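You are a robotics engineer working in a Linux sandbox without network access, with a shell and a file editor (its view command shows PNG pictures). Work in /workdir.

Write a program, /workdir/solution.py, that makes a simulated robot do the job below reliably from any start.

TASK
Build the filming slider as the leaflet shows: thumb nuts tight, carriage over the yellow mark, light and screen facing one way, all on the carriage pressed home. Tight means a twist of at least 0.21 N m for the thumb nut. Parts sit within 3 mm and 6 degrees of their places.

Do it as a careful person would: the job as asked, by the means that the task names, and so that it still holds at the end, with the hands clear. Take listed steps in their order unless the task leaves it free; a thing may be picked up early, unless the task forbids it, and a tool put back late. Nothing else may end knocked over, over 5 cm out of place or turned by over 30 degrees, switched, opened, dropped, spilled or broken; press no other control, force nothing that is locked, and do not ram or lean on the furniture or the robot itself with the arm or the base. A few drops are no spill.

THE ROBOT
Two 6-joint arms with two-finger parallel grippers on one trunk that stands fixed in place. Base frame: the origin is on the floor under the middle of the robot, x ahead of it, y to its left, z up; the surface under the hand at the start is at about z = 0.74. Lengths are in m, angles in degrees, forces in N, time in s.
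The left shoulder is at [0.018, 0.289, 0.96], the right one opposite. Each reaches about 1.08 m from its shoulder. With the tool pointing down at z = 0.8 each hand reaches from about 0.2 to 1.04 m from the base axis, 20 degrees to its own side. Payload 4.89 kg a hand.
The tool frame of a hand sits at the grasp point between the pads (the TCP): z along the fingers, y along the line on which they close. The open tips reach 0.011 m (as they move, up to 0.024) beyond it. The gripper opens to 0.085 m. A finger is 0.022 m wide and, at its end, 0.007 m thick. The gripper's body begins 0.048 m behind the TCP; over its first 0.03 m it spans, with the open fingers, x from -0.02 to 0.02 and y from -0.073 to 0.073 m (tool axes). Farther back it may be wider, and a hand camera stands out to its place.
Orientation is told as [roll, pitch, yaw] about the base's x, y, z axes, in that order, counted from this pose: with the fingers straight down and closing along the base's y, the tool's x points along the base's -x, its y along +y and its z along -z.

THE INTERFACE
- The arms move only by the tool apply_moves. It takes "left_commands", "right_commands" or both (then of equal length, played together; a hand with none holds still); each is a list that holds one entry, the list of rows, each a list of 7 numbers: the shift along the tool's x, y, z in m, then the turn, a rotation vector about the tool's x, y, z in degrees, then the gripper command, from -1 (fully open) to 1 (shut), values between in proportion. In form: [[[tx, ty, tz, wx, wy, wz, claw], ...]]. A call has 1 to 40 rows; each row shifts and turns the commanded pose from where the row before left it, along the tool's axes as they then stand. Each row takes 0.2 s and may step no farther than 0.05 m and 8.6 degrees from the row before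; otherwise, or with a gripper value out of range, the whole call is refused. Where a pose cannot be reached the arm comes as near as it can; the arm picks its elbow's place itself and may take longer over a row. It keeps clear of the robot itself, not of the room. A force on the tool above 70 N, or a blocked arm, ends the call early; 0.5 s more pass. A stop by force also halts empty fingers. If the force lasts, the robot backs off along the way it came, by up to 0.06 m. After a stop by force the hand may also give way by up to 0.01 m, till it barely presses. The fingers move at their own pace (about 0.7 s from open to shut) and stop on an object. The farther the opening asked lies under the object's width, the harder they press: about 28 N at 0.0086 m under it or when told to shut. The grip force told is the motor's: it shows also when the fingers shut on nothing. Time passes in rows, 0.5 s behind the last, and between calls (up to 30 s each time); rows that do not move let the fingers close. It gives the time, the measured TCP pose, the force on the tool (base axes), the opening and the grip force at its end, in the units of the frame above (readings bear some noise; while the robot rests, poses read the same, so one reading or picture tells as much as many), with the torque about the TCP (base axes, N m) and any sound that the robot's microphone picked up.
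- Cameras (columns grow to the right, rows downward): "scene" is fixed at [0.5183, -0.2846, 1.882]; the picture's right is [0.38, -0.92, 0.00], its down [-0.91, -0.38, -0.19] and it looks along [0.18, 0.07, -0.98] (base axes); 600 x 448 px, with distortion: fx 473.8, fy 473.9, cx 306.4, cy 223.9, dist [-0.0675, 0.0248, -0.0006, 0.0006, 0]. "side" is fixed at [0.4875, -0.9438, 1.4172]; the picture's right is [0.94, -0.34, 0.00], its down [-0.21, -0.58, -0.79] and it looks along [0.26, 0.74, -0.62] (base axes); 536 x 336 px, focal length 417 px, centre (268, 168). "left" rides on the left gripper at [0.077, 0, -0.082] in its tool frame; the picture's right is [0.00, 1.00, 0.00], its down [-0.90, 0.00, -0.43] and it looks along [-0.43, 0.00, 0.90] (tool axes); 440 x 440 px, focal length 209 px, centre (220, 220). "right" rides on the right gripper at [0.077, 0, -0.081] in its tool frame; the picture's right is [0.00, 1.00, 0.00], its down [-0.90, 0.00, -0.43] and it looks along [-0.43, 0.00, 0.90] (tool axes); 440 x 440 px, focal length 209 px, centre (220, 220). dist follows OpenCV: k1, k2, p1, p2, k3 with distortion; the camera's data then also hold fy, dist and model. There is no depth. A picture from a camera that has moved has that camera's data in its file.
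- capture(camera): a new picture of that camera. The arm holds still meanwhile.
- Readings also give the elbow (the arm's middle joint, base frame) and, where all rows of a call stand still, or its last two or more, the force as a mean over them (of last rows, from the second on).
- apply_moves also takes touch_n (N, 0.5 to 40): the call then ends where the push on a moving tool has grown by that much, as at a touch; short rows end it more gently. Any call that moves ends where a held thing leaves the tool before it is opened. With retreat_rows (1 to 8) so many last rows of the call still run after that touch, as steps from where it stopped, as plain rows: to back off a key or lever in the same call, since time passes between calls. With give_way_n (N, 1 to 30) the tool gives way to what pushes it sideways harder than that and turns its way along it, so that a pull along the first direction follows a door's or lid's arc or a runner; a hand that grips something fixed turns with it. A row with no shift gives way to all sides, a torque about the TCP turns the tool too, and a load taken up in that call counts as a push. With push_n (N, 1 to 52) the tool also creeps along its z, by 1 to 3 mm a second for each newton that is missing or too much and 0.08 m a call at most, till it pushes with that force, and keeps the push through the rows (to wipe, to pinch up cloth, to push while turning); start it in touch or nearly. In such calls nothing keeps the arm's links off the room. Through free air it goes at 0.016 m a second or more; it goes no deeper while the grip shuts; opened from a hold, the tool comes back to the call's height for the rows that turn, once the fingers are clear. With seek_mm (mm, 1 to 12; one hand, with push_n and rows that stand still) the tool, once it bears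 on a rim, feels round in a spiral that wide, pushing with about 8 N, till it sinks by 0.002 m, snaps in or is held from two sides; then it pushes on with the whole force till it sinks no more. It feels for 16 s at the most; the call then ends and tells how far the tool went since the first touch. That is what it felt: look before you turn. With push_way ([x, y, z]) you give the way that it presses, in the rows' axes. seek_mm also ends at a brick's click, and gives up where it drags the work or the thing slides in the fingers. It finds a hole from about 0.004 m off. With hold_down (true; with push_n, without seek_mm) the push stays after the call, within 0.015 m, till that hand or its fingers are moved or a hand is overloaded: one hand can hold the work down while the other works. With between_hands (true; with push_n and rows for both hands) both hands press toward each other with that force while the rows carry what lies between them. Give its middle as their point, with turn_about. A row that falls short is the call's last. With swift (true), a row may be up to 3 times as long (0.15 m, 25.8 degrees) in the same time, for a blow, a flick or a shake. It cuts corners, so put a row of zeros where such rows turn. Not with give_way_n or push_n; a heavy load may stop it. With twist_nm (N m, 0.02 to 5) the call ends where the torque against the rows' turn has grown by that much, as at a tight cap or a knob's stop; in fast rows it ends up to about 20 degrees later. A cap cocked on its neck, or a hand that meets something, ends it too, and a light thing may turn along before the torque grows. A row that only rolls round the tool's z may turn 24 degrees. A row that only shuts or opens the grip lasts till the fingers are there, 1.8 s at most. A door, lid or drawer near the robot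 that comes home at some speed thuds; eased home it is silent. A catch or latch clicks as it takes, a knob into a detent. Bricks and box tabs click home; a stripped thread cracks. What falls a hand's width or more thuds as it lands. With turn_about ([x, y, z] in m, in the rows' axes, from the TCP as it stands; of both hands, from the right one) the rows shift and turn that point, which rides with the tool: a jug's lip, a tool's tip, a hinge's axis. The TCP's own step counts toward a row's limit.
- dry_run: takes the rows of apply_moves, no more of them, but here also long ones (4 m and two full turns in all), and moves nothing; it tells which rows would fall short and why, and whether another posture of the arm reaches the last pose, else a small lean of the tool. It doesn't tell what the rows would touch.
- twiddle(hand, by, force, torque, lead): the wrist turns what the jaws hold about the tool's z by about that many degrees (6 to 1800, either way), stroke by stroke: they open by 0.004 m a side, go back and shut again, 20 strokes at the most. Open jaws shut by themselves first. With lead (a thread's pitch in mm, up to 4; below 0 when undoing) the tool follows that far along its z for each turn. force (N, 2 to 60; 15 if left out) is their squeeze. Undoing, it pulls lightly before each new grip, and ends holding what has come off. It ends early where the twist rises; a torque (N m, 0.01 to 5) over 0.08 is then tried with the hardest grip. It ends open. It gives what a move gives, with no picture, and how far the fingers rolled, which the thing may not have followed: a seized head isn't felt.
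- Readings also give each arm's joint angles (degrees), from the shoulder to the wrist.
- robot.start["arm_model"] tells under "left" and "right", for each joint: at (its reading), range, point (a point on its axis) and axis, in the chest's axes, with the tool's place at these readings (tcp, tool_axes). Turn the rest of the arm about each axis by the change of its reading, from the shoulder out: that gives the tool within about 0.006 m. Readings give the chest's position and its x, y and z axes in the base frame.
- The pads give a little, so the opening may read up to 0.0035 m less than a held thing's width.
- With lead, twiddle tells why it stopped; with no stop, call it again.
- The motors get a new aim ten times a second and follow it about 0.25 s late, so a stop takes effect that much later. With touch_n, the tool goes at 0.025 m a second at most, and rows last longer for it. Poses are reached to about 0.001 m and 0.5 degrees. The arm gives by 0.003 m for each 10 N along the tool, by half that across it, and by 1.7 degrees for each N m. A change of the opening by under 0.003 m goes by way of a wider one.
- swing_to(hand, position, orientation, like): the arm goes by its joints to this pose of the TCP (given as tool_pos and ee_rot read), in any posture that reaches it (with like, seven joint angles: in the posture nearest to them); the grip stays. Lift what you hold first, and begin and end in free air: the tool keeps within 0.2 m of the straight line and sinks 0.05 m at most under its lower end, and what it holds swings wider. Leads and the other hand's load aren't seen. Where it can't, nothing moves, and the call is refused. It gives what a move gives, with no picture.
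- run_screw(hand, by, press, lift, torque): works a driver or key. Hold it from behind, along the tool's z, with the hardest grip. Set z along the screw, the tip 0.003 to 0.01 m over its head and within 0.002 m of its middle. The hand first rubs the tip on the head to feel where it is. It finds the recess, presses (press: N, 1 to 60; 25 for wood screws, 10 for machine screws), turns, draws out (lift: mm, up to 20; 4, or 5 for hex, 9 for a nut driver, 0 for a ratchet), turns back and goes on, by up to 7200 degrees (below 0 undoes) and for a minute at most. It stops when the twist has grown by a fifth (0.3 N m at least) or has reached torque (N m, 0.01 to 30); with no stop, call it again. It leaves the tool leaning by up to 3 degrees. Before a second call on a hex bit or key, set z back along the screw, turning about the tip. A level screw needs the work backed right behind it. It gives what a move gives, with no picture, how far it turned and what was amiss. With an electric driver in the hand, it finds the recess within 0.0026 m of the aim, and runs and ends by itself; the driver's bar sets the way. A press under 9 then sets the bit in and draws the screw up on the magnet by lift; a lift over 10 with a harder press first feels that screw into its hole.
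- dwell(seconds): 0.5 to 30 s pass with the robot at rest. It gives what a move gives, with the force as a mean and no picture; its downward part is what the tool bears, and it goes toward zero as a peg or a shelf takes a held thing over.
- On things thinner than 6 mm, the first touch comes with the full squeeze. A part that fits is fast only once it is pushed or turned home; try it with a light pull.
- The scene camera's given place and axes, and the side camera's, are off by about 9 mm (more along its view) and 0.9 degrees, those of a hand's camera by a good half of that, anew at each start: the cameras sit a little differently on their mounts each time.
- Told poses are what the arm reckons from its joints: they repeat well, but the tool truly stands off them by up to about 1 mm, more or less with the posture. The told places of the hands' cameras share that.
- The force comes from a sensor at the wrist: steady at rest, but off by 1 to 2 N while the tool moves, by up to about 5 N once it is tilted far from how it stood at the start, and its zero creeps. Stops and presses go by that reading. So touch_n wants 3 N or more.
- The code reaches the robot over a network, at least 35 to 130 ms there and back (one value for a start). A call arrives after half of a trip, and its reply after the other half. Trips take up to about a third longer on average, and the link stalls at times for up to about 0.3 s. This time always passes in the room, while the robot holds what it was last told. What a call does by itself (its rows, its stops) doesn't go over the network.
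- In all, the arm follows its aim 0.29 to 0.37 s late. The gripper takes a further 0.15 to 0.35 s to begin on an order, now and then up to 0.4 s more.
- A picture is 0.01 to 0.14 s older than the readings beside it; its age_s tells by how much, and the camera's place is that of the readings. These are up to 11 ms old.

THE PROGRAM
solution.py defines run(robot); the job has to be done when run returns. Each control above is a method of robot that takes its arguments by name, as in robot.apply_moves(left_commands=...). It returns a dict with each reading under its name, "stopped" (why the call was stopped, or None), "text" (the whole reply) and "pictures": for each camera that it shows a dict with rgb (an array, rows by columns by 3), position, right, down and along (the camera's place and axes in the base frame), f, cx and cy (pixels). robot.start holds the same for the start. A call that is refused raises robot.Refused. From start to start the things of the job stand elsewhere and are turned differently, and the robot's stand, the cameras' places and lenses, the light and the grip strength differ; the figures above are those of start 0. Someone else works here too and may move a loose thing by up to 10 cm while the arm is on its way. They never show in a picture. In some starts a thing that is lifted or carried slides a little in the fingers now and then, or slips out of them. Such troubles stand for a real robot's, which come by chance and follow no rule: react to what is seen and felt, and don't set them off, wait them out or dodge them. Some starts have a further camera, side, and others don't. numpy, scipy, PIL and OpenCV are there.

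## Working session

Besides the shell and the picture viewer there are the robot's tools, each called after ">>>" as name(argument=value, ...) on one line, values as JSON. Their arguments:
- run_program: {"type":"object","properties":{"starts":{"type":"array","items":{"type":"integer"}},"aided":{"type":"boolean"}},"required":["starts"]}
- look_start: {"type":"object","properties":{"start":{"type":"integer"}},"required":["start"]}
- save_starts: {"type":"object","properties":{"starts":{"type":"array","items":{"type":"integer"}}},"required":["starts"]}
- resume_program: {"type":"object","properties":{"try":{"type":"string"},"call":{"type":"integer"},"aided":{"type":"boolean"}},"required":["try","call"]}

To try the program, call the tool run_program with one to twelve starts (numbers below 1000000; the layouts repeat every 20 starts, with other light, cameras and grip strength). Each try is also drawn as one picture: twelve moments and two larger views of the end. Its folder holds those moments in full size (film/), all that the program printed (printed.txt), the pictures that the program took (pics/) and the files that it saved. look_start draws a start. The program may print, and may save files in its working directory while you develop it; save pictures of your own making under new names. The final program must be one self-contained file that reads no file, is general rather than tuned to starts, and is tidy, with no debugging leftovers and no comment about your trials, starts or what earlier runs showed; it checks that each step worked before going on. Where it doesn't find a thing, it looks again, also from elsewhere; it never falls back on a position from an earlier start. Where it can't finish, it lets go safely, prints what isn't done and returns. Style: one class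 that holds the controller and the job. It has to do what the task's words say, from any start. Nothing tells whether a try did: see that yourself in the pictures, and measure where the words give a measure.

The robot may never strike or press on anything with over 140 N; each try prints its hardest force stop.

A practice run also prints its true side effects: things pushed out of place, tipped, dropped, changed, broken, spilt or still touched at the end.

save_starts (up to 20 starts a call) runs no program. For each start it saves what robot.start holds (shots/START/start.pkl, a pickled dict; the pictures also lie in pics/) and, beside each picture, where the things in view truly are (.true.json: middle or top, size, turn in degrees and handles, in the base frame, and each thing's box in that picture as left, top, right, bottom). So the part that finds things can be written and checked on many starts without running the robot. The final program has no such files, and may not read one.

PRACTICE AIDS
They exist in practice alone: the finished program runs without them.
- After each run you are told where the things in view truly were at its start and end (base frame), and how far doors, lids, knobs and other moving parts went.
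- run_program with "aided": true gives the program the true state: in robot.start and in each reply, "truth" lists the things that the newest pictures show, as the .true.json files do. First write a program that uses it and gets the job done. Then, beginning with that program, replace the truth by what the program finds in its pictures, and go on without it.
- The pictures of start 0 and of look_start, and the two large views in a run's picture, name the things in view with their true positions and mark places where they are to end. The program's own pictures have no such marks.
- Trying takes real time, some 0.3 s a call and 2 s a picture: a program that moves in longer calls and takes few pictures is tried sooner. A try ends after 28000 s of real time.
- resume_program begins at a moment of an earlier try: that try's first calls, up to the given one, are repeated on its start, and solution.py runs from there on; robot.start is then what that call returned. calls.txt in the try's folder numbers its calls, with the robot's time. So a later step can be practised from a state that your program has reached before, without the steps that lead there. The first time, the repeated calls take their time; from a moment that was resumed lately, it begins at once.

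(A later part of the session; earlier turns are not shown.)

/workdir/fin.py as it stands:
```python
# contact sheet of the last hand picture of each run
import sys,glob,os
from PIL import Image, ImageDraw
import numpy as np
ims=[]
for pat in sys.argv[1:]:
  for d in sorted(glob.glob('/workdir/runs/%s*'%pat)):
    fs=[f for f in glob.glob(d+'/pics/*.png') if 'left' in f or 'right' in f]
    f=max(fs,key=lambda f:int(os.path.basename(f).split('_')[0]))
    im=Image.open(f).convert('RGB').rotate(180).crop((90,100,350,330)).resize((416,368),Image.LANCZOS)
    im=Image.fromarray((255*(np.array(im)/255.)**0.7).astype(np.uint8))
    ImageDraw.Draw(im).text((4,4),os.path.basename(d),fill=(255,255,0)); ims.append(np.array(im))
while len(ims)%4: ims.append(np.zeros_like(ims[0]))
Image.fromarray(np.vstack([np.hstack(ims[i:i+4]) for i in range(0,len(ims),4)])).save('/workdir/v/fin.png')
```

>>> run_program(starts=[81,84,86,88,89,91,95,97,1000,2342,50013,777774])

```text
start 81: the program ran to its end; ended at 1554 s after 622 calls; force stops 0; side effects: none; picture: runs/030_start81/film.png
truly, at the start (base frame, m): slider bed middle [0.749, -0.029, 0.77], turned -86.0 degrees; rail saddle middle [0.685, 0.394, 0.75], turned -20.0 degrees; carbon rail middle [0.577, -0.023, 0.751], turned -85.0 degrees; rail clamp middle [0.593, -0.35, 0.746], turned -138.0 degrees; rail saddle middle [0.774, 0.209, 0.75], turned -98.0 degrees; carbon rail middle [0.617, -0.02, 0.751], turned -85.0 degrees; rail clamp middle [0.887, -0.211, 0.746], turned 170.0 degrees; slider carriage middle [0.793, 0.462, 0.755], turned 5.0 degrees; phone middle [0.821, -0.328, 0.779], turned -92.0 degrees; thumb nut middle [0.917, 0.275, 0.748], turned -128.0 degrees; thumb nut middle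 [0.59, -0.439, 0.748], turned 66.0 degrees; riser block middle [0.56, 0.366, 0.758], turned 113.0 degrees; phone cradle middle [0.74, -0.345, 0.791], turned -85.0 degrees; top bar middle [0.892, 0.04, 0.751], turned 82.0 degrees; mini light panel middle [0.588, 0.255, 0.766], turned 41.0 degrees; microphone middle [0.975, 0.272, 0.768], turned -58.0 degrees
truly, at the end (base frame, m): slider bed middle [0.748, -0.029, 0.77], turned -86.0 degrees; rail saddle middle [0.759, -0.183, 0.763], turned -86.0 degrees; carbon rail middle [0.721, -0.033, 0.772], turned -86.0 degrees; rail clamp middle [0.737, 0.126, 0.781], turned -86.0 degrees; rail saddle middle [0.738, 0.126, 0.763], turned -86.0 degrees; carbon rail middle [0.777, -0.027, 0.772], turned -86.0 degrees; rail clamp middle [0.758, -0.183, 0.781], turned 94.0 degrees; slider carriage middle [0.748, -0.03, 0.786], turned -86.0 degrees; phone middle [0.748, -0.03, 0.867], turned -87.0 degrees; thumb nut middle [0.738, 0.126, 0.796], turned 122.0 degrees; thumb nut middle [0.759, -0.184, 0.796], turned -15.0 degrees; riser block middle [0.748, -0.03, 0.807], turned 93.0 degrees; phone cradle middle [0.748, -0.03, 0.864], turned 94.0 degrees; top bar middle [0.748, -0.03, 0.917], turned -86.0 degrees; mini light panel middle [0.746, 0.005, 0.943], turned -86.0 degrees; microphone middle [0.75, -0.064, 0.944], turned -86.0 degrees
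Mishap: the saddle slipped out of the fingers
Mishap: the saddle slipped out of the fingers
The slider is built.

start 84: the program ran to its end; ended at 1692 s after 645 calls; force stops 0; side effects: none; picture: runs/030_start84/film.png
truly, at the start (base frame, m): slider bed middle [0.64, -0.015, 0.77], turned -89.0 degrees; rail saddle middle [0.491, 0.513, 0.75], turned -100.0 degrees; carbon rail middle [0.485, 0.015, 0.751], turned -82.0 degrees; rail clamp middle [0.483, -0.194, 0.746], turned -77.0 degrees; rail saddle middle [0.49, 0.238, 0.75], turned -65.0 degrees; carbon rail middle [0.525, 0.021, 0.751], turned -82.0 degrees; rail clamp middle [0.595, -0.396, 0.746], turned 93.0 degrees; slider carriage middle [0.604, 0.297, 0.755], turned -95.0 degrees; phone middle [0.764, -0.341, 0.779], turned -67.0 degrees; thumb nut middle [0.435, 0.404, 0.748], turned -139.0 degrees; thumb nut middle [0.598, -0.278, 0.748], turned 163.0 degrees; riser block middle [0.844, 0.242, 0.758], turned 99.0 degrees; phone cradle middle [0.607, -0.512, 0.791], turned -21.0 degrees; top bar middle [0.773, 0.041, 0.751], turned -87.0 degrees; mini light panel middle [0.712, 0.307, 0.766], turned -36.0 degrees; microphone middle [0.728, 0.233, 0.768], turned 141.0 degrees
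truly, at the end (base frame, m): slider bed middle [0.638, -0.015, 0.77], turned -89.0 degrees; rail saddle middle [0.636, 0.14, 0.763], turned 91.0 degrees; carbon rail middle [0.609, -0.014, 0.772], turned -89.0 degrees; rail clamp middle [0.636, 0.139, 0.781], turned -90.0 degrees; rail saddle middle [0.639, -0.169, 0.763], turned -89.0 degrees; carbon rail middle [0.666, -0.013, 0.772], turned -89.0 degrees; rail clamp middle [0.639, -0.17, 0.781], turned 90.0 degrees; slider carriage middle [0.637, -0.015, 0.786], turned 91.0 degrees; phone middle [0.637, -0.016, 0.867], turned -89.0 degrees; thumb nut middle [0.637, 0.14, 0.796], turned 82.0 degrees; thumb nut middle [0.64, -0.17, 0.796], turned 66.0 degrees; riser block middle [0.637, -0.015, 0.807], turned 91.0 degrees; phone cradle middle [0.637, -0.015, 0.864], turned 91.0 degrees; top bar middle [0.637, -0.015, 0.917], turned -89.0 degrees; mini light panel middle [0.637, 0.02, 0.943], turned -89.0 degrees; microphone middle [0.638, -0.05, 0.944], turned 112.0 degrees
Mishap: the saddle slipped out of the fingers
Mishap: the clamp slipped out of the fingers
Mishap: the clamp is not where it was
The slider is built.

start 86: the program ran to its end; ended at 1194 s after 482 calls; force stops 0; side effects: none; picture: runs/030_start86/film.png
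truly, at the start (base frame, m): slider bed middle [0.62, -0.058, 0.77], turned -91.0 degrees; rail saddle middle [0.522, 0.172, 0.75], turned 84.0 degrees; carbon rail middle [0.469, -0.071, 0.751], turned -95.0 degrees; rail clamp middle [0.497, -0.303, 0.746], turned 124.0 degrees; rail saddle middle [0.558, 0.267, 0.75], turned -5.0 degrees; carbon rail middle [0.509, -0.074, 0.751], turned -95.0 degrees; rail clamp middle [0.52, -0.414, 0.746], turned 157.0 degrees; slider carriage middle [0.701, 0.234, 0.755], turned -174.0 degrees; phone middle [0.763, -0.308, 0.779], turned -68.0 degrees; thumb nut middle [0.688, 0.332, 0.748], turned -147.0 degrees; thumb nut middle [0.541, -0.542, 0.748], turned 154.0 degrees; riser block middle [0.488, 0.325, 0.758], turned -117.0 degrees; phone cradle middle [0.668, -0.411, 0.791], turned -101.0 degrees; top bar middle [0.762, -0.056, 0.751], turned -115.0 degrees; mini light panel middle [0.765, 0.135, 0.766], turned -10.0 degrees; microphone middle [0.584, 0.388, 0.768], turned -7.0 degrees
truly, at the end (base frame, m): slider bed middle [0.62, -0.058, 0.77], turned -92.0 degrees; rail saddle middle [0.616, -0.212, 0.763], turned 88.0 degrees; carbon rail middle [0.593, -0.057, 0.772], turned -92.0 degrees; rail clamp middle [0.624, 0.097, 0.781], turned 88.0 degrees; rail saddle middle [0.625, 0.097, 0.763], turned -92.0 degrees; carbon rail middle [0.648, -0.058, 0.772], turned -92.0 degrees; rail clamp middle [0.616, -0.212, 0.781], turned 88.0 degrees; slider carriage middle [0.62, -0.057, 0.786], turned 88.0 degrees; phone middle [0.62, -0.057, 0.867], turned -92.0 degrees; thumb nut middle [0.624, 0.097, 0.796], turned 101.0 degrees; thumb nut middle [0.615, -0.213, 0.796], turned 100.0 degrees; riser block middle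 [0.62, -0.057, 0.807], turned 88.0 degrees; phone cradle middle [0.62, -0.057, 0.864], turned -92.0 degrees; top bar middle [0.62, -0.057, 0.917], turned -92.0 degrees; mini light panel middle [0.621, -0.022, 0.943], turned -91.0 degrees; microphone middle [0.619, -0.092, 0.944], turned -60.0 degrees
The slider is built.

start 88: the program ran to its end; ended at 1407 s after 559 calls; force stops 0; side effects: none; picture: runs/030_start88/film.png
truly, at the start (base frame, m): slider bed middle [0.621, -0.041, 0.77], turned -91.0 degrees; rail saddle middle [0.512, 0.241, 0.75], turned -80.0 degrees; carbon rail middle [0.453, -0.03, 0.751], turned -94.0 degrees; rail clamp middle [0.658, -0.372, 0.746], turned 21.0 degrees; rail saddle middle [0.5, 0.381, 0.75], turned 176.0 degrees; carbon rail middle [0.493, -0.032, 0.751], turned -94.0 degrees; rail clamp middle [0.479, -0.332, 0.746], turned -60.0 degrees; slider carriage middle [0.598, 0.434, 0.755], turned 78.0 degrees; phone middle [0.755, -0.342, 0.779], turned -113.0 degrees; thumb nut middle [0.444, 0.322, 0.748], turned -38.0 degrees; thumb nut middle [0.5, -0.458, 0.748], turned 145.0 degrees; riser block middle [0.789, 0.44, 0.758], turned 64.0 degrees; phone cradle middle [0.579, -0.346, 0.791], turned -86.0 degrees; top bar middle [0.727, -0.142, 0.751], turned -99.0 degrees; mini light panel middle [0.756, 0.027, 0.766], turned 82.0 degrees; microphone middle [0.689, 0.204, 0.768], turned 177.0 degrees
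truly, at the end (base frame, m): slider bed middle [0.621, -0.041, 0.77], turned -91.0 degrees; rail saddle middle [0.618, -0.195, 0.763], turned -91.0 degrees; carbon rail middle [0.593, -0.039, 0.772], turned -91.0 degrees; rail clamp middle [0.618, -0.195, 0.781], turned 89.0 degrees; rail saddle middle [0.624, 0.114, 0.763], turned 89.0 degrees; carbon rail middle [0.65, -0.04, 0.772], turned -91.0 degrees; rail clamp middle [0.624, 0.114, 0.781], turned -91.0 degrees; slider carriage middle [0.621, -0.042, 0.786], turned -91.0 degrees; phone middle [0.62, -0.041, 0.867], turned -91.0 degrees; thumb nut middle [0.624, 0.114, 0.796], turned -160.0 degrees; thumb nut middle [0.618, -0.195, 0.796], turned 71.0 degrees; riser block middle [0.621, -0.042, 0.807], turned -91.0 degrees; phone cradle middle [0.621, -0.042, 0.864], turned 89.0 degrees; top bar middle [0.621, -0.042, 0.917], turned -91.0 degrees; mini light panel middle [0.622, -0.007, 0.943], turned -91.0 degrees; microphone middle [0.62, -0.077, 0.944], turned 141.0 degrees
Mishap: the rail slipped out of the fingers
Mishap: the riser slipped out of the fingers
The slider is built.

start 89: the program ran to its end; ended at 1260 s after 515 calls; force stops 0; side effects: none; picture: runs/030_start89/film.png
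truly, at the start (base frame, m): slider bed middle [0.717, -0.052, 0.77], turned -90.0 degrees; rail saddle middle [0.547, 0.243, 0.75], turned 119.0 degrees; carbon rail middle [0.566, -0.021, 0.751], turned -91.0 degrees; rail clamp middle [0.542, -0.271, 0.746], turned 173.0 degrees; rail saddle middle [0.656, 0.215, 0.75], turned 171.0 degrees; carbon rail middle [0.606, -0.022, 0.751], turned -91.0 degrees; rail clamp middle [0.518, -0.382, 0.746], turned 25.0 degrees; slider carriage middle [0.643, 0.474, 0.755], turned -126.0 degrees; phone middle [0.789, -0.345, 0.779], turned -89.0 degrees; thumb nut middle [0.526, 0.35, 0.748], turned -8.0 degrees; thumb nut middle [0.592, -0.406, 0.748], turned 121.0 degrees; riser block middle [0.588, 0.342, 0.758], turned 161.0 degrees; phone cradle middle [0.689, -0.366, 0.791], turned -78.0 degrees; top bar middle [0.804, -0.119, 0.751], turned -89.0 degrees; mini light panel middle [0.843, 0.095, 0.766], turned 168.0 degrees; microphone middle [0.763, 0.272, 0.768], turned -55.0 degrees
truly, at the end (base frame, m): slider bed middle [0.716, -0.051, 0.77], turned -90.0 degrees; rail saddle middle [0.717, -0.205, 0.763], turned 90.0 degrees; carbon rail middle [0.689, -0.051, 0.772], turned -90.0 degrees; rail clamp middle [0.717, -0.206, 0.781], turned 90.0 degrees; rail saddle middle [0.716, 0.103, 0.763], turned 90.0 degrees; carbon rail middle [0.745, -0.05, 0.772], turned -90.0 degrees; rail clamp middle [0.716, 0.103, 0.781], turned 90.0 degrees; slider carriage middle [0.716, -0.051, 0.786], turned 90.0 degrees; phone middle [0.717, -0.051, 0.867], turned -90.0 degrees; thumb nut middle [0.716, 0.104, 0.796], turned -122.0 degrees; thumb nut middle [0.717, -0.206, 0.796], turned 44.0 degrees; riser block middle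 [0.716, -0.051, 0.807], turned 90.0 degrees; phone cradle middle [0.716, -0.051, 0.864], turned 90.0 degrees; top bar middle [0.716, -0.051, 0.917], turned -90.0 degrees; mini light panel middle [0.716, -0.016, 0.943], turned -90.0 degrees; microphone middle [0.716, -0.086, 0.944], turned -86.0 degrees
The slider is built.

start 91: the program ran to its end; ended at 1329 s after 523 calls; force stops 0; side effects: none; picture: runs/030_start91/film.png
truly, at the start (base frame, m): slider bed middle [0.813, -0.039, 0.77], turned -91.0 degrees; rail saddle middle [0.624, 0.133, 0.75], turned -81.0 degrees; carbon rail middle [0.657, -0.091, 0.751], turned -81.0 degrees; rail clamp middle [0.689, -0.295, 0.746], turned -96.0 degrees; rail saddle middle [0.714, 0.175, 0.75], turned -173.0 degrees; carbon rail middle [0.697, -0.084, 0.751], turned -81.0 degrees; rail clamp middle [0.67, -0.357, 0.746], turned -94.0 degrees; slider carriage middle [0.734, 0.399, 0.755], turned -154.0 degrees; phone middle [0.818, -0.326, 0.779], turned -130.0 degrees; thumb nut middle [0.613, 0.289, 0.748], turned 100.0 degrees; thumb nut middle [0.609, -0.434, 0.748], turned -63.0 degrees; riser block middle [0.833, 0.205, 0.758], turned -160.0 degrees; phone cradle middle [0.909, -0.502, 0.791], turned -141.0 degrees; top bar middle [0.939, -0.018, 0.751], turned -82.0 degrees; mini light panel middle [1.009, 0.327, 0.766], turned 139.0 degrees; microphone middle [0.917, 0.29, 0.768], turned -99.0 degrees
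truly, at the end (base frame, m): slider bed middle [0.813, -0.039, 0.77], turned -91.0 degrees; rail saddle middle [0.811, -0.193, 0.763], turned -91.0 degrees; carbon rail middle [0.842, -0.037, 0.772], turned -91.0 degrees; rail clamp middle [0.816, 0.116, 0.781], turned -91.0 degrees; rail saddle middle [0.817, 0.117, 0.763], turned -91.0 degrees; carbon rail middle [0.787, -0.037, 0.772], turned -91.0 degrees; rail clamp middle [0.811, -0.193, 0.781], turned -91.0 degrees; slider carriage middle [0.814, -0.038, 0.786], turned 89.0 degrees; phone middle [0.813, -0.038, 0.867], turned -91.0 degrees; thumb nut middle [0.816, 0.116, 0.796], turned -11.0 degrees; thumb nut middle [0.81, -0.194, 0.796], turned -137.0 degrees; riser block middle [0.814, -0.038, 0.807], turned 89.0 degrees; phone cradle middle [0.814, -0.038, 0.864], turned -91.0 degrees; top bar middle [0.814, -0.038, 0.917], turned -91.0 degrees; mini light panel middle [0.814, -0.003, 0.943], turned -90.0 degrees; microphone middle [0.814, -0.073, 0.944], turned -130.0 degrees
The slider is built.

start 95: the program ran to its end; ended at 1276 s after 530 calls; force stops 0; side effects: none; picture: runs/030_start95/film.png
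truly, at the start (base frame, m): slider bed middle [0.736, -0.113, 0.77], turned -90.0 degrees; rail saddle middle [0.649, 0.386, 0.75], turned 80.0 degrees; carbon rail middle [0.581, -0.085, 0.751], turned -87.0 degrees; rail clamp middle [0.581, -0.353, 0.746], turned -73.0 degrees; rail saddle middle [0.661, 0.244, 0.75], turned 128.0 degrees; carbon rail middle [0.621, -0.083, 0.751], turned -87.0 degrees; rail clamp middle [0.607, -0.494, 0.746], turned 177.0 degrees; slider carriage middle [0.741, 0.137, 0.755], turned -94.0 degrees; phone middle [0.86, -0.397, 0.779], turned -122.0 degrees; thumb nut middle [0.86, 0.373, 0.748], turned -140.0 degrees; thumb nut middle [0.552, -0.523, 0.748], turned 137.0 degrees; riser block middle [0.919, 0.288, 0.758], turned -156.0 degrees; phone cradle middle [0.715, -0.476, 0.791], turned -128.0 degrees; top bar middle [0.871, -0.046, 0.751], turned -102.0 degrees; mini light panel middle [0.858, 0.134, 0.766], turned -153.0 degrees; microphone middle [0.953, 0.086, 0.768], turned -153.0 degrees
truly, at the end (base frame, m): slider bed middle [0.735, -0.112, 0.77], turned -90.0 degrees; rail saddle middle [0.735, 0.043, 0.763], turned 90.0 degrees; carbon rail middle [0.708, -0.111, 0.772], turned -90.0 degrees; rail clamp middle [0.735, 0.043, 0.781], turned -90.0 degrees; rail saddle middle [0.736, -0.267, 0.763], turned 90.0 degrees; carbon rail middle [0.764, -0.112, 0.772], turned -90.0 degrees; rail clamp middle [0.736, -0.267, 0.781], turned -90.0 degrees; slider carriage middle [0.736, -0.113, 0.786], turned -90.0 degrees; phone middle [0.736, -0.113, 0.867], turned -90.0 degrees; thumb nut middle [0.734, 0.043, 0.796], turned 105.0 degrees; thumb nut middle [0.736, -0.267, 0.796], turned 62.0 degrees; riser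 block middle [0.736, -0.113, 0.807], turned 90.0 degrees; phone cradle middle [0.736, -0.113, 0.864], turned -90.0 degrees; top bar middle [0.736, -0.113, 0.917], turned -90.0 degrees; mini light panel middle [0.736, -0.078, 0.943], turned -90.0 degrees; microphone middle [0.736, -0.148, 0.944], turned -163.0 degrees
Mishap: the rail slipped out of the fingers
The slider is built.

start 97: the program ran to its end; ended at 1255 s after 499 calls; force stops 0; side effects: none; picture: runs/030_start97/film.png
truly, at the start (base frame, m): slider bed middle [0.733, -0.087, 0.77], turned -91.0 degrees; rail saddle middle [0.829, 0.223, 0.75], turned 167.0 degrees; carbon rail middle [0.586, -0.094, 0.751], turned -89.0 degrees; rail clamp middle [0.595, -0.338, 0.746], turned -105.0 degrees; rail saddle middle [0.72, 0.326, 0.75], turned -155.0 degrees; carbon rail middle [0.626, -0.093, 0.751], turned -89.0 degrees; rail clamp middle [0.596, -0.594, 0.746], turned -151.0 degrees; slider carriage middle [0.696, 0.164, 0.755], turned -88.0 degrees; phone middle [0.889, -0.405, 0.779], turned -115.0 degrees; thumb nut middle [0.941, 0.272, 0.748], turned 100.0 degrees; thumb nut middle [0.628, -0.447, 0.748], turned -97.0 degrees; riser block middle [0.572, 0.17, 0.758], turned 168.0 degrees; phone cradle middle [0.744, -0.431, 0.791], turned -72.0 degrees; top bar middle [0.854, -0.182, 0.751], turned 83.0 degrees; mini light panel middle [0.83, 0.093, 0.766], turned -81.0 degrees; microphone middle [0.562, 0.354, 0.768], turned 37.0 degrees
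truly, at the end (base frame, m): slider bed middle [0.732, -0.087, 0.77], turned -91.0 degrees; rail saddle middle [0.735, 0.068, 0.763], turned 89.0 degrees; carbon rail middle [0.705, -0.088, 0.772], turned -91.0 degrees; rail clamp middle [0.735, 0.067, 0.781], turned -91.0 degrees; rail saddle middle [0.73, -0.241, 0.763], turned -91.0 degrees; carbon rail middle [0.76, -0.089, 0.772], turned -91.0 degrees; rail clamp middle [0.731, -0.241, 0.781], turned -91.0 degrees; slider carriage middle [0.732, -0.085, 0.786], turned -91.0 degrees; phone middle [0.732, -0.086, 0.867], turned -91.0 degrees; thumb nut middle [0.73, -0.242, 0.796], turned -81.0 degrees; thumb nut middle [0.734, 0.068, 0.796], turned -150.0 degrees; riser block middle [0.732, -0.085, 0.807], turned 89.0 degrees; phone cradle middle [0.732, -0.085, 0.864], turned 89.0 degrees; top bar middle [0.732, -0.085, 0.917], turned -91.0 degrees; mini light panel middle [0.733, -0.05, 0.943], turned -90.0 degrees; microphone middle [0.732, -0.12, 0.944], turned 7.0 degrees
The slider is built.

start 1000: the program ran to its end; ended at 1657 s after 679 calls; force stops 0; side effects: none; picture: runs/030_start1000/film.png
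truly, at the start (base frame, m): slider bed middle [0.796, -0.123, 0.77], turned -95.0 degrees; rail saddle middle [0.949, 0.248, 0.75], turned 88.0 degrees; carbon rail middle [0.62, -0.104, 0.751], turned -95.0 degrees; rail clamp middle [0.648, -0.318, 0.746], turned 86.0 degrees; rail saddle middle [0.836, 0.281, 0.75], turned 8.0 degrees; carbon rail middle [0.659, -0.107, 0.751], turned -95.0 degrees; rail clamp middle [0.732, -0.401, 0.746], turned -22.0 degrees; slider carriage middle [0.78, 0.137, 0.755], turned 91.0 degrees; phone middle [0.87, -0.414, 0.779], turned -108.0 degrees; thumb nut middle [0.676, 0.143, 0.748], turned 92.0 degrees; thumb nut middle [0.629, -0.412, 0.748], turned 180.0 degrees; riser block middle [0.718, 0.232, 0.758], turned 63.0 degrees; phone cradle middle [0.835, -0.578, 0.791], turned 11.0 degrees; top bar middle [0.898, -0.139, 0.751], turned -88.0 degrees; mini light panel middle [0.927, 0.075, 0.766], turned 105.0 degrees; microphone middle [0.924, 0.372, 0.768], turned -68.0 degrees
truly, at the end (base frame, m): slider bed middle [0.795, -0.122, 0.77], turned -95.0 degrees; rail saddle middle [0.781, -0.277, 0.763], turned 85.0 degrees; carbon rail middle [0.768, -0.118, 0.772], turned -96.0 degrees; rail clamp middle [0.81, 0.032, 0.781], turned 85.0 degrees; rail saddle middle [0.811, 0.032, 0.763], turned -95.0 degrees; carbon rail middle [0.824, -0.123, 0.772], turned -95.0 degrees; rail clamp middle [0.782, -0.276, 0.781], turned -95.0 degrees; slider carriage middle [0.796, -0.121, 0.786], turned 85.0 degrees; phone middle [0.796, -0.122, 0.867], turned -94.0 degrees; thumb nut middle [0.81, 0.032, 0.796], turned -11.0 degrees; thumb nut middle [0.781, -0.277, 0.796], turned 97.0 degrees; riser block middle [0.796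, -0.121, 0.807], turned 86.0 degrees; phone cradle middle [0.796, -0.121, 0.864], turned 86.0 degrees; top bar middle [0.796, -0.121, 0.917], turned -94.0 degrees; mini light panel middle [0.798, -0.086, 0.943], turned -95.0 degrees; microphone middle [0.794, -0.156, 0.944], turned -116.0 degrees
Mishap: the saddle slipped out of the fingers
Mishap: the left arm did not get there: it fell short
Mishap: the phone slipped out of the fingers
The slider is built.

start 2342: the program ran to its end; ended at 1426 s after 567 calls; force stops 0; side effects: none; picture: runs/030_start2342/film.png
truly, at the start (base frame, m): slider bed middle [0.586, -0.146, 0.77], turned -89.0 degrees; rail saddle middle [0.5, 0.282, 0.75], turned 161.0 degrees; carbon rail middle [0.409, -0.206, 0.751], turned -82.0 degrees; rail clamp middle [0.558, -0.436, 0.746], turned 169.0 degrees; rail saddle middle [0.523, 0.15, 0.75], turned -69.0 degrees; carbon rail middle [0.449, -0.201, 0.751], turned -82.0 degrees; rail clamp middle [0.457, -0.476, 0.746], turned 72.0 degrees; slider carriage middle [0.879, 0.083, 0.755], turned -86.0 degrees; phone middle [0.701, -0.48, 0.779], turned -72.0 degrees; thumb nut middle [0.742, 0.181, 0.748], turned 11.0 degrees; thumb nut middle [0.606, -0.524, 0.748], turned 108.0 degrees; riser block middle [0.468, 0.035, 0.758], turned 61.0 degrees; phone cradle middle [0.533, -0.631, 0.791], turned -166.0 degrees; top bar middle [0.722, -0.187, 0.751], turned 92.0 degrees; mini light panel middle [0.722, -0.017, 0.766], turned 3.0 degrees; microphone middle [0.712, 0.088, 0.768], turned 129.0 degrees
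truly, at the end (base frame, m): slider bed middle [0.586, -0.146, 0.77], turned -89.0 degrees; rail saddle middle [0.585, 0.01, 0.763], turned 91.0 degrees; carbon rail middle [0.559, -0.144, 0.772], turned -89.0 degrees; rail clamp middle [0.588, -0.301, 0.781], turned -90.0 degrees; rail saddle middle [0.589, -0.3, 0.763], turned -89.0 degrees; carbon rail middle [0.615, -0.145, 0.772], turned -89.0 degrees; rail clamp middle [0.585, 0.009, 0.781], turned 90.0 degrees; slider carriage middle [0.587, -0.144, 0.786], turned -90.0 degrees; phone middle [0.587, -0.145, 0.867], turned -89.0 degrees; thumb nut middle [0.584, 0.009, 0.796], turned -88.0 degrees; thumb nut middle [0.588, -0.301, 0.796], turned 30.0 degrees; riser block middle [0.587, -0.144, 0.807], turned 90.0 degrees; phone cradle middle [0.587, -0.144, 0.864], turned -89.0 degrees; top bar middle [0.587, -0.144, 0.917], turned -90.0 degrees; mini light panel middle [0.587, -0.109, 0.943], turned -90.0 degrees; microphone middle [0.588, -0.179, 0.944], turned 112.0 degrees
Mishap: the nut is not where it was
Mishap: the carriage slipped out of the fingers
The slider is built.

start 50013: the program ran to its end; ended at 1323 s after 542 calls; force stops 0; side effects: none; picture: runs/030_start50013/film.png
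truly, at the start (base frame, m): slider bed middle [0.63, -0.177, 0.77], turned -95.0 degrees; rail saddle middle [0.487, 0.099, 0.75], turned -96.0 degrees; carbon rail middle [0.479, -0.144, 0.751], turned -91.0 degrees; rail clamp middle [0.516, -0.452, 0.746], turned -2.0 degrees; rail saddle middle [0.605, 0.14, 0.75], turned 62.0 degrees; carbon rail middle [0.519, -0.145, 0.751], turned -91.0 degrees; rail clamp middle [0.53, -0.575, 0.746], turned 107.0 degrees; slider carriage middle [0.628, 0.327, 0.755], turned 44.0 degrees; phone middle [0.692, -0.448, 0.779], turned -92.0 degrees; thumb nut middle [0.706, 0.229, 0.748], turned 95.0 degrees; thumb nut middle [0.46, -0.361, 0.748], turned -29.0 degrees; riser block middle [0.699, 0.121, 0.758], turned -33.0 degrees; phone cradle middle [0.625, -0.465, 0.791], turned -90.0 degrees; top bar middle [0.768, -0.223, 0.751], turned 98.0 degrees; mini light panel middle [0.757, -0.02, 0.766], turned -77.0 degrees; microphone middle [0.484, 0.212, 0.768], turned 174.0 degrees
truly, at the end (base frame, m): slider bed middle [0.63, -0.176, 0.77], turned -95.0 degrees; rail saddle middle [0.616, -0.331, 0.763], turned -95.0 degrees; carbon rail middle [0.602, -0.172, 0.772], turned -95.0 degrees; rail clamp middle [0.616, -0.331, 0.781], turned 85.0 degrees; rail saddle middle [0.644, -0.023, 0.763], turned 85.0 degrees; carbon rail middle [0.658, -0.177, 0.772], turned -95.0 degrees; rail clamp middle [0.643, -0.023, 0.781], turned 85.0 degrees; slider carriage middle [0.63, -0.178, 0.786], turned -95.0 degrees; phone middle [0.629, -0.177, 0.867], turned -94.0 degrees; thumb nut middle [0.643, -0.022, 0.796], turned -46.0 degrees; thumb nut middle [0.616, -0.331, 0.796], turned -119.0 degrees; riser block middle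 [0.63, -0.178, 0.807], turned -95.0 degrees; phone cradle middle [0.63, -0.178, 0.864], turned -94.0 degrees; top bar middle [0.63, -0.178, 0.917], turned -95.0 degrees; mini light panel middle [0.633, -0.143, 0.943], turned -95.0 degrees; microphone middle [0.627, -0.213, 0.944], turned 139.0 degrees
Mishap: the nut is not where it was
The slider is built.

start 777774: the program ran to its end; ended at 1340 s after 515 calls; force stops 0; side effects: none; picture: runs/030_start777774/film.png
truly, at the start (base frame, m): slider bed middle [0.651, -0.154, 0.77], turned -88.0 degrees; rail saddle middle [0.548, 0.075, 0.75], turned -98.0 degrees; carbon rail middle [0.468, -0.133, 0.751], turned -97.0 degrees; rail clamp middle [0.5, -0.373, 0.746], turned 91.0 degrees; rail saddle middle [0.547, 0.204, 0.75], turned 102.0 degrees; carbon rail middle [0.508, -0.138, 0.751], turned -97.0 degrees; rail clamp middle [0.448, -0.538, 0.746], turned 178.0 degrees; slider carriage middle [0.819, 0.151, 0.755], turned -8.0 degrees; phone middle [0.734, -0.458, 0.779], turned -77.0 degrees; thumb nut middle [0.454, 0.263, 0.748], turned 103.0 degrees; thumb nut middle [0.677, -0.623, 0.748], turned 162.0 degrees; riser block middle [0.646, 0.136, 0.758], turned -38.0 degrees; phone cradle middle [0.57, -0.515, 0.791], turned -175.0 degrees; top bar middle [0.778, -0.201, 0.751], turned -90.0 degrees; mini light panel middle [0.762, 0.263, 0.766], turned -64.0 degrees; microphone middle [0.636, 0.32, 0.768], turned 56.0 degrees
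truly, at the end (base frame, m): slider bed middle [0.65, -0.153, 0.77], turned -88.0 degrees; rail saddle middle [0.646, 0.002, 0.763], turned -88.0 degrees; carbon rail middle [0.622, -0.153, 0.772], turned -88.0 degrees; rail clamp middle [0.645, 0.002, 0.781], turned 92.0 degrees; rail saddle middle [0.655, -0.308, 0.763], turned 91.0 degrees; carbon rail middle [0.678, -0.151, 0.772], turned -88.0 degrees; rail clamp middle [0.656, -0.307, 0.781], turned -88.0 degrees; slider carriage middle [0.65, -0.154, 0.786], turned -88.0 degrees; phone middle [0.649, -0.155, 0.867], turned -88.0 degrees; thumb nut middle [0.645, 0.002, 0.796], turned -29.0 degrees; thumb nut middle [0.655, -0.308, 0.796], turned 85.0 degrees; riser block middle [0.65, -0.154, 0.807], turned -88.0 degrees; phone cradle middle [0.65, -0.154, 0.864], turned -88.0 degrees; top bar middle [0.65, -0.154, 0.917], turned -88.0 degrees; mini light panel middle [0.649, -0.119, 0.943], turned -88.0 degrees; microphone middle [0.651, -0.189, 0.944], turned 35.0 degrees
Mishap: the saddle is not where it was
The slider is built.
```

```bash
cd /workdir && python3 fin.py 030 && ls runs/030_start81 runs/030_start81/film && head -c 1500 runs/030_start81/calls.txt && grep -n -i "twiddle" runs/030_start81/calls.txt | head
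```

```text
runs/030_start81:
calls.txt
film
film.png
pics
printed.txt
solution.py

runs/030_start81/film:
00_0s.png
01_45s.png
02_114s.png
03_150s.png
04_229s.png
05_335s.png
06_469s.png
07_649s.png
08_1011s.png
09_1194s.png
10_1397s.png
11_1554s.png
1 2.4 s apply_moves
2 4.7 s apply_moves
3 4.8 s capture
4 4.9 s capture
5 10.7 s apply_moves
6 13.6 s apply_moves
7 13.7 s capture
8 16.9 s apply_moves
9 16.9 s capture
10 19.9 s apply_moves
11 19.9 s capture
12 24.1 s apply_moves
13 24.2 s capture
14 28.1 s apply_moves
15 28.1 s capture
16 32.1 s apply_moves
17 32.2 s capture
18 37.9 s apply_moves
19 41.6 s apply_moves
20 41.7 s capture
21 44.8 s apply_moves
22 44.9 s capture
23 47.9 s apply_moves
24 47.9 s capture
25 52.1 s apply_moves
26 52.1 s capture
27 56.1 s apply_moves
28 56.1 s capture
29 60.1 s apply_moves
30 60.2 s capture
31 95.7 s apply_moves
32 101.1 s apply_moves
33 101.1 s capture
34 103.4 s apply_moves
35 103.5 s capture
36 104.6 s apply_moves
37 106.1 s apply_moves
38 107.0 s apply_moves
39 108.5 s apply_moves
40 108.6 s capture
41 110.3 s apply_moves
42 113.7 s apply_moves
43 115.6 s apply_moves
44 116.7 s apply_moves
45 121.1 s apply_moves
46 121.2 s capture
47 124.3 s apply_moves
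48 124.4 s capture
49 127.3 s apply_moves
50 127.4 s capture
51 132.6 s apply_moves
52 136.3 s apply_moves
53 136.4 s capture
54 139.6 s apply_moves
55 139.6 s capture
56 142.6 s apply_moves
57 142.7 s capture
58 149.7 s apply_moves
59 149.8 s capture
60 154.2 s apply_moves
61 154.2 s capture
62 158.6 s apply_moves
63 158.7 s capture
64 184.3 s apply_moves
65 190.5 s apply_moves
66 190.6 s capture
67 192.7 s apply_moves
68 192.8 s capture
69 193.9 s apply_moves
70 195.2 s apply_moves
71 196.2 s apply_moves
72 197.7 s apply_moves
348:348 798.7 s twiddle
350:350 864.4 s twiddle
352:352 902.1 s twiddle
380:380 1011.3 s twiddle
382:382 1076.3 s twiddle
384:384 1113.5 s twiddle
```

View /workdir/v/fin.png

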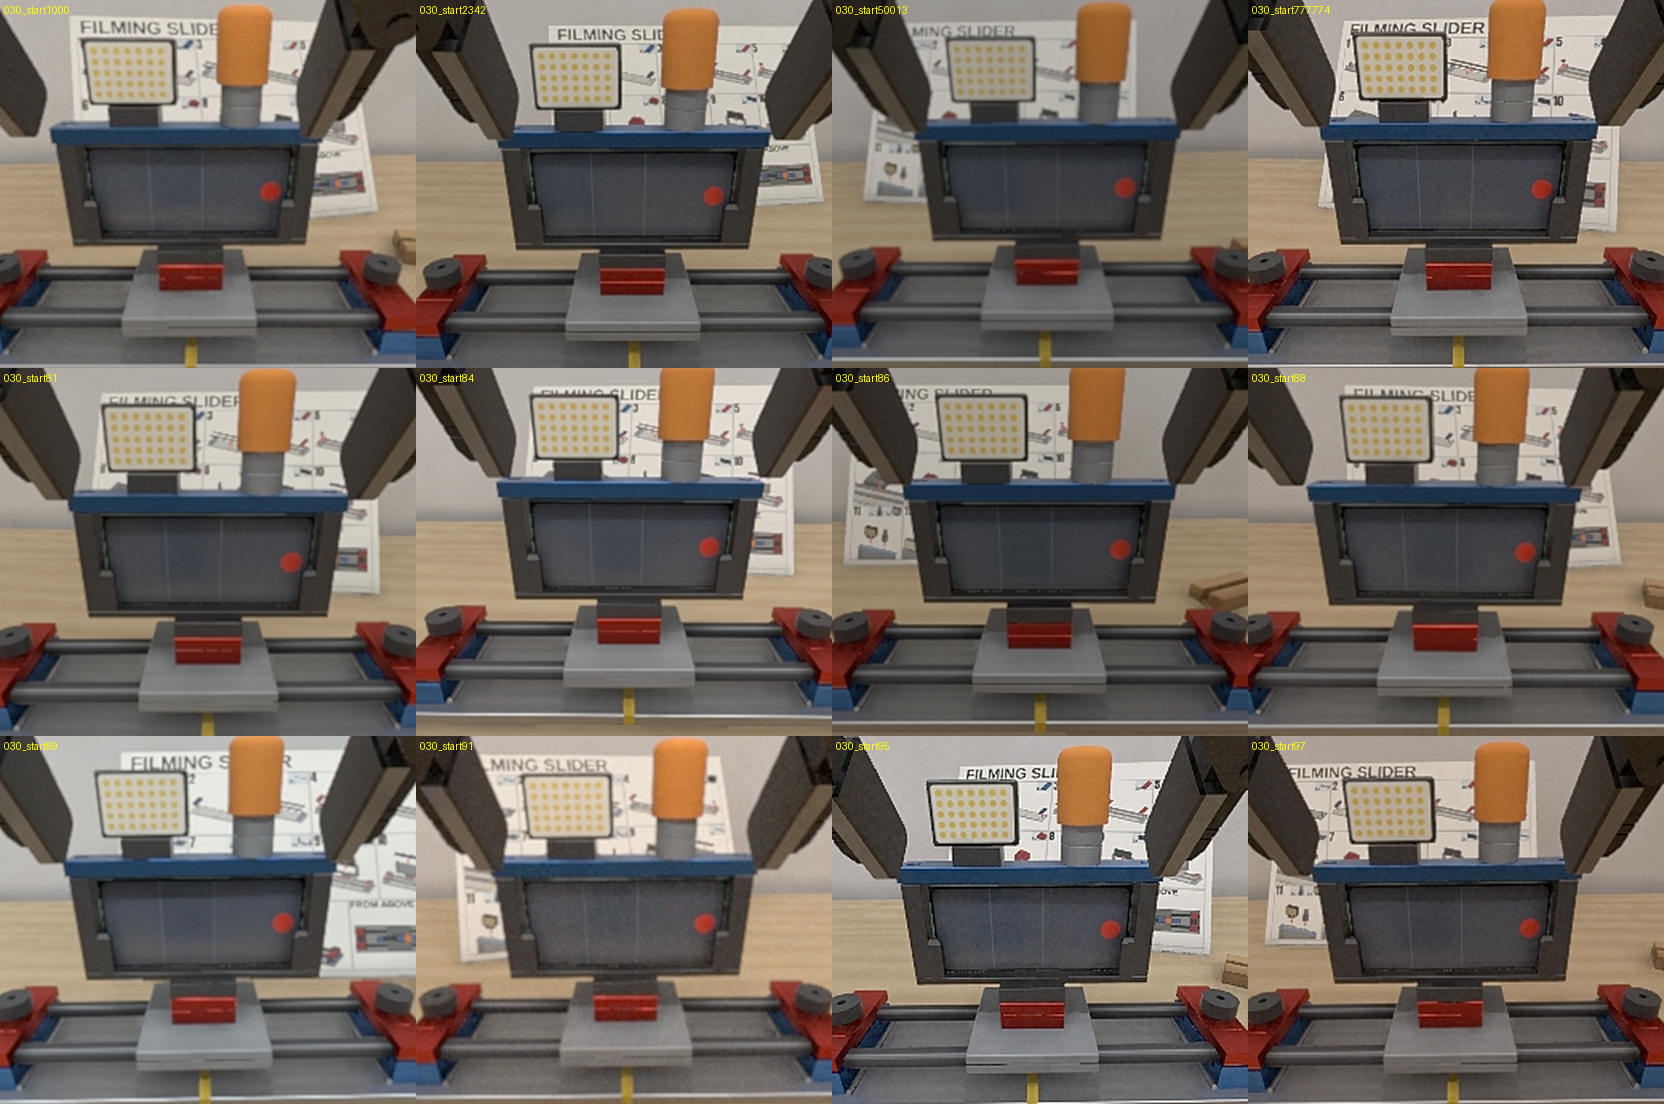

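View /workdir/runs/030_start1000/film.png

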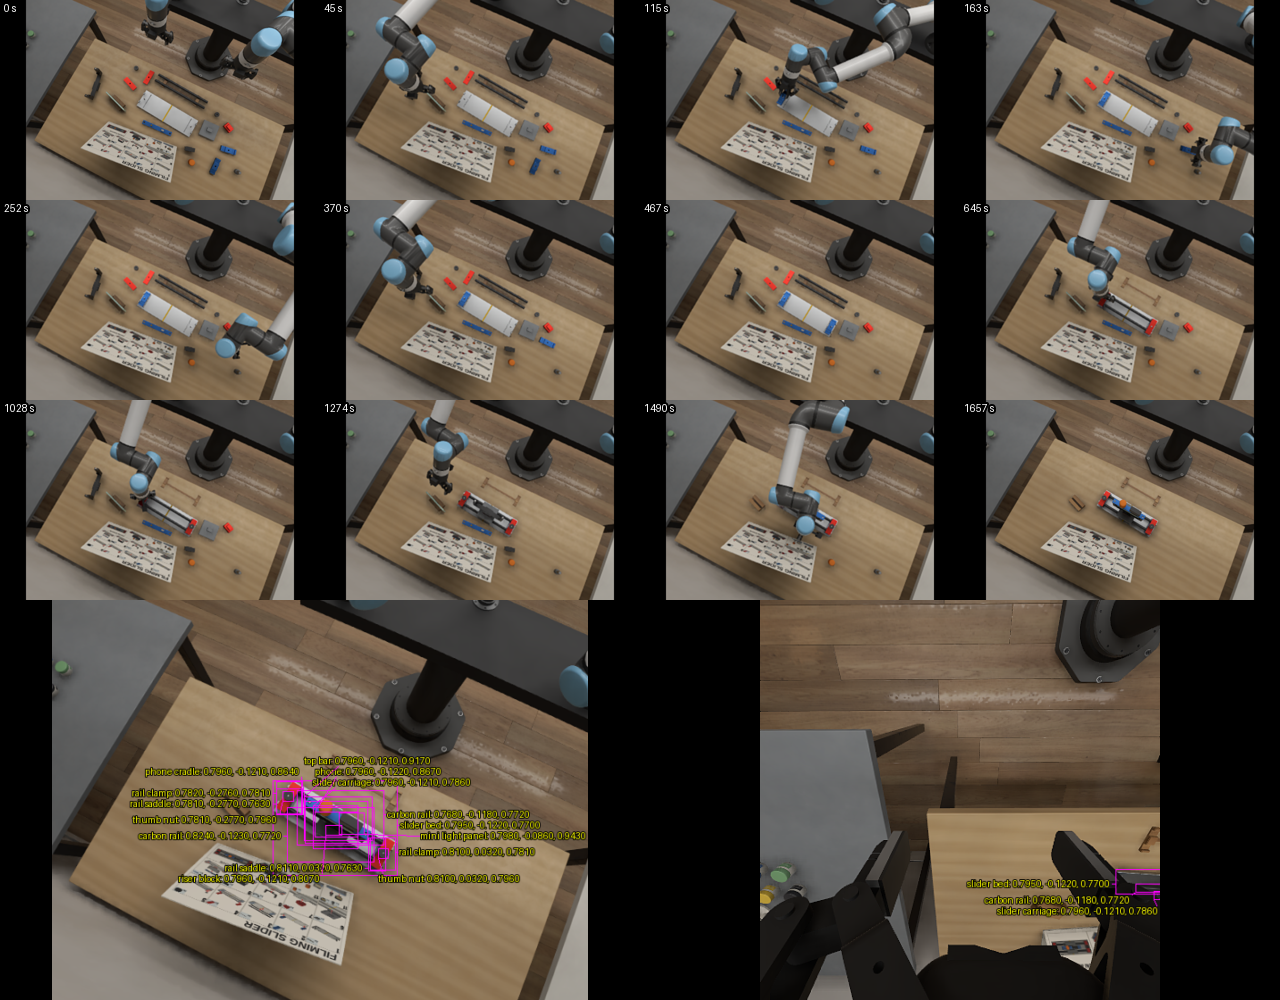

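```bash
cd /workdir && for d in runs/030_*; do echo $d $(grep -c twiddle $d/calls.txt) $(cmp $d/solution.py solution.py && echo same); done; grep -v "apply_moves$\|capture$\|twiddle$" runs/030_start1000/calls.txt | head -20; cat runs/030_start1000/printed.txt
```

```text
runs/030_start1000 6 same
runs/030_start2342 6 same
runs/030_start50013 6 same
runs/030_start777774 6 same
runs/030_start81 6 same
runs/030_start84 6 same
runs/030_start86 6 same
runs/030_start88 6 same
runs/030_start89 6 same
runs/030_start91 6 same
runs/030_start95 6 same
runs/030_start97 6 same
Mishap: the saddle slipped out of the fingers
Mishap: the left arm did not get there: it fell short
Mishap: the phone slipped out of the fingers
The slider is built.
```

```bash
cd /workdir && grep -n "#" solution.py | cut -c1-150; grep -n -i "start\b\|trial\|earlier run\|debug\|print(" solution.py | cut -c1-160; python3 -m pyflakes solution.py 2>&1 | head
```

```text
24:# ------------------------------------------------------------------------------------ poses
82:# ----------------------------------------------------------------------------------- shapes
224:# ------------------------------------------------------------------------------------ the kit
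304:# The phone's button and lens: a colour, whether the mark has or lacks it, and its place in millimetres.
395:# ----------------------------------------------------------------------------------- pictures
869:# ------------------------------------------------------------------------------------ the job
874:# The leaflet's steps: the part, what it goes on, where on that, and how far it slides on; in millimetres.
884:# How far above its place a part that does not latch may come to bear, and still count as home.
886:# Where to try next, beside its place, when a part catches.
888:# The twist asked for in each round on a nut: the later, lesser one is within the reach of a weak grip.
892:WORK_DEPTH = 0.38  # how far behind the bed's middle parts are sought
893:TRUNK_ROOM = 0.25  # how far the wrists keep from the robot's own axis
919:    # ---- readings and plain moves
987:    # ---- reach and room
1104:    # ---- looking
1229:    # ---- knowing where things are
1395:    # ---- choosing a hand and a grip
1597:    # ---- taking a part
1696:    # ---- putting a part on
1847:    # ---- the whole job
105:def stroke(start, end):
107:    length = norm(end - start)
109:    points = start + np.outer((np.arange(count) + 0.5) / count, end - start)
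110:    return points, np.tile((end - start) / length, (count, 1))
136:                    start, end = (corners[i] * u + corners[j] * v + corners[k] * np.eye(3)[axis] for k in (0, 1))
137:                    points, tangents = stroke(start, end)
145:    edges += [stroke(MM * np.array(start, float), MM * np.array(end, float)) for start, end in lines]
601:    start, best = thing.pose, (-1.0, thing.pose)
603:        thing.pose = frame @ twist(kick) @ inv(frame) @ start
902:        self.state = dict(robot.start)
905:        self.arms = {hand: self.measure_arm(robot.start, hand) for hand in HANDS}
990:    def measure_arm(start, hand):
992:        model = start["arm_model"][hand]
1000:        return Record(shoulder=base + start["chest position"], upper=length(elbow - base), fore=length(wrist - elbow),
1055:    def crossing(self, hand, start, goal):
1058:        for T in (start, goal):
1068:        start, load = self.tool(hand), self.held[hand]
1070:        lowest = max(start[2, 3], goal[2, 3])
1073:                up, over = (self.drawn_in(hand, shifted(T, z=height - T[2, 3])) for T in (start, goal))
1074:                legs = [self.crossing(hand, *ends) for ends in ((start, up), (up, over), (over, goal))]
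1942:                print("Mishap:", mishap)
1953:                print("Mishap:", mishap)
1971:        print("Not done: " + "; ".join(faults) if faults else "The slider is built.")
python3.13: No module named pyflakes
```

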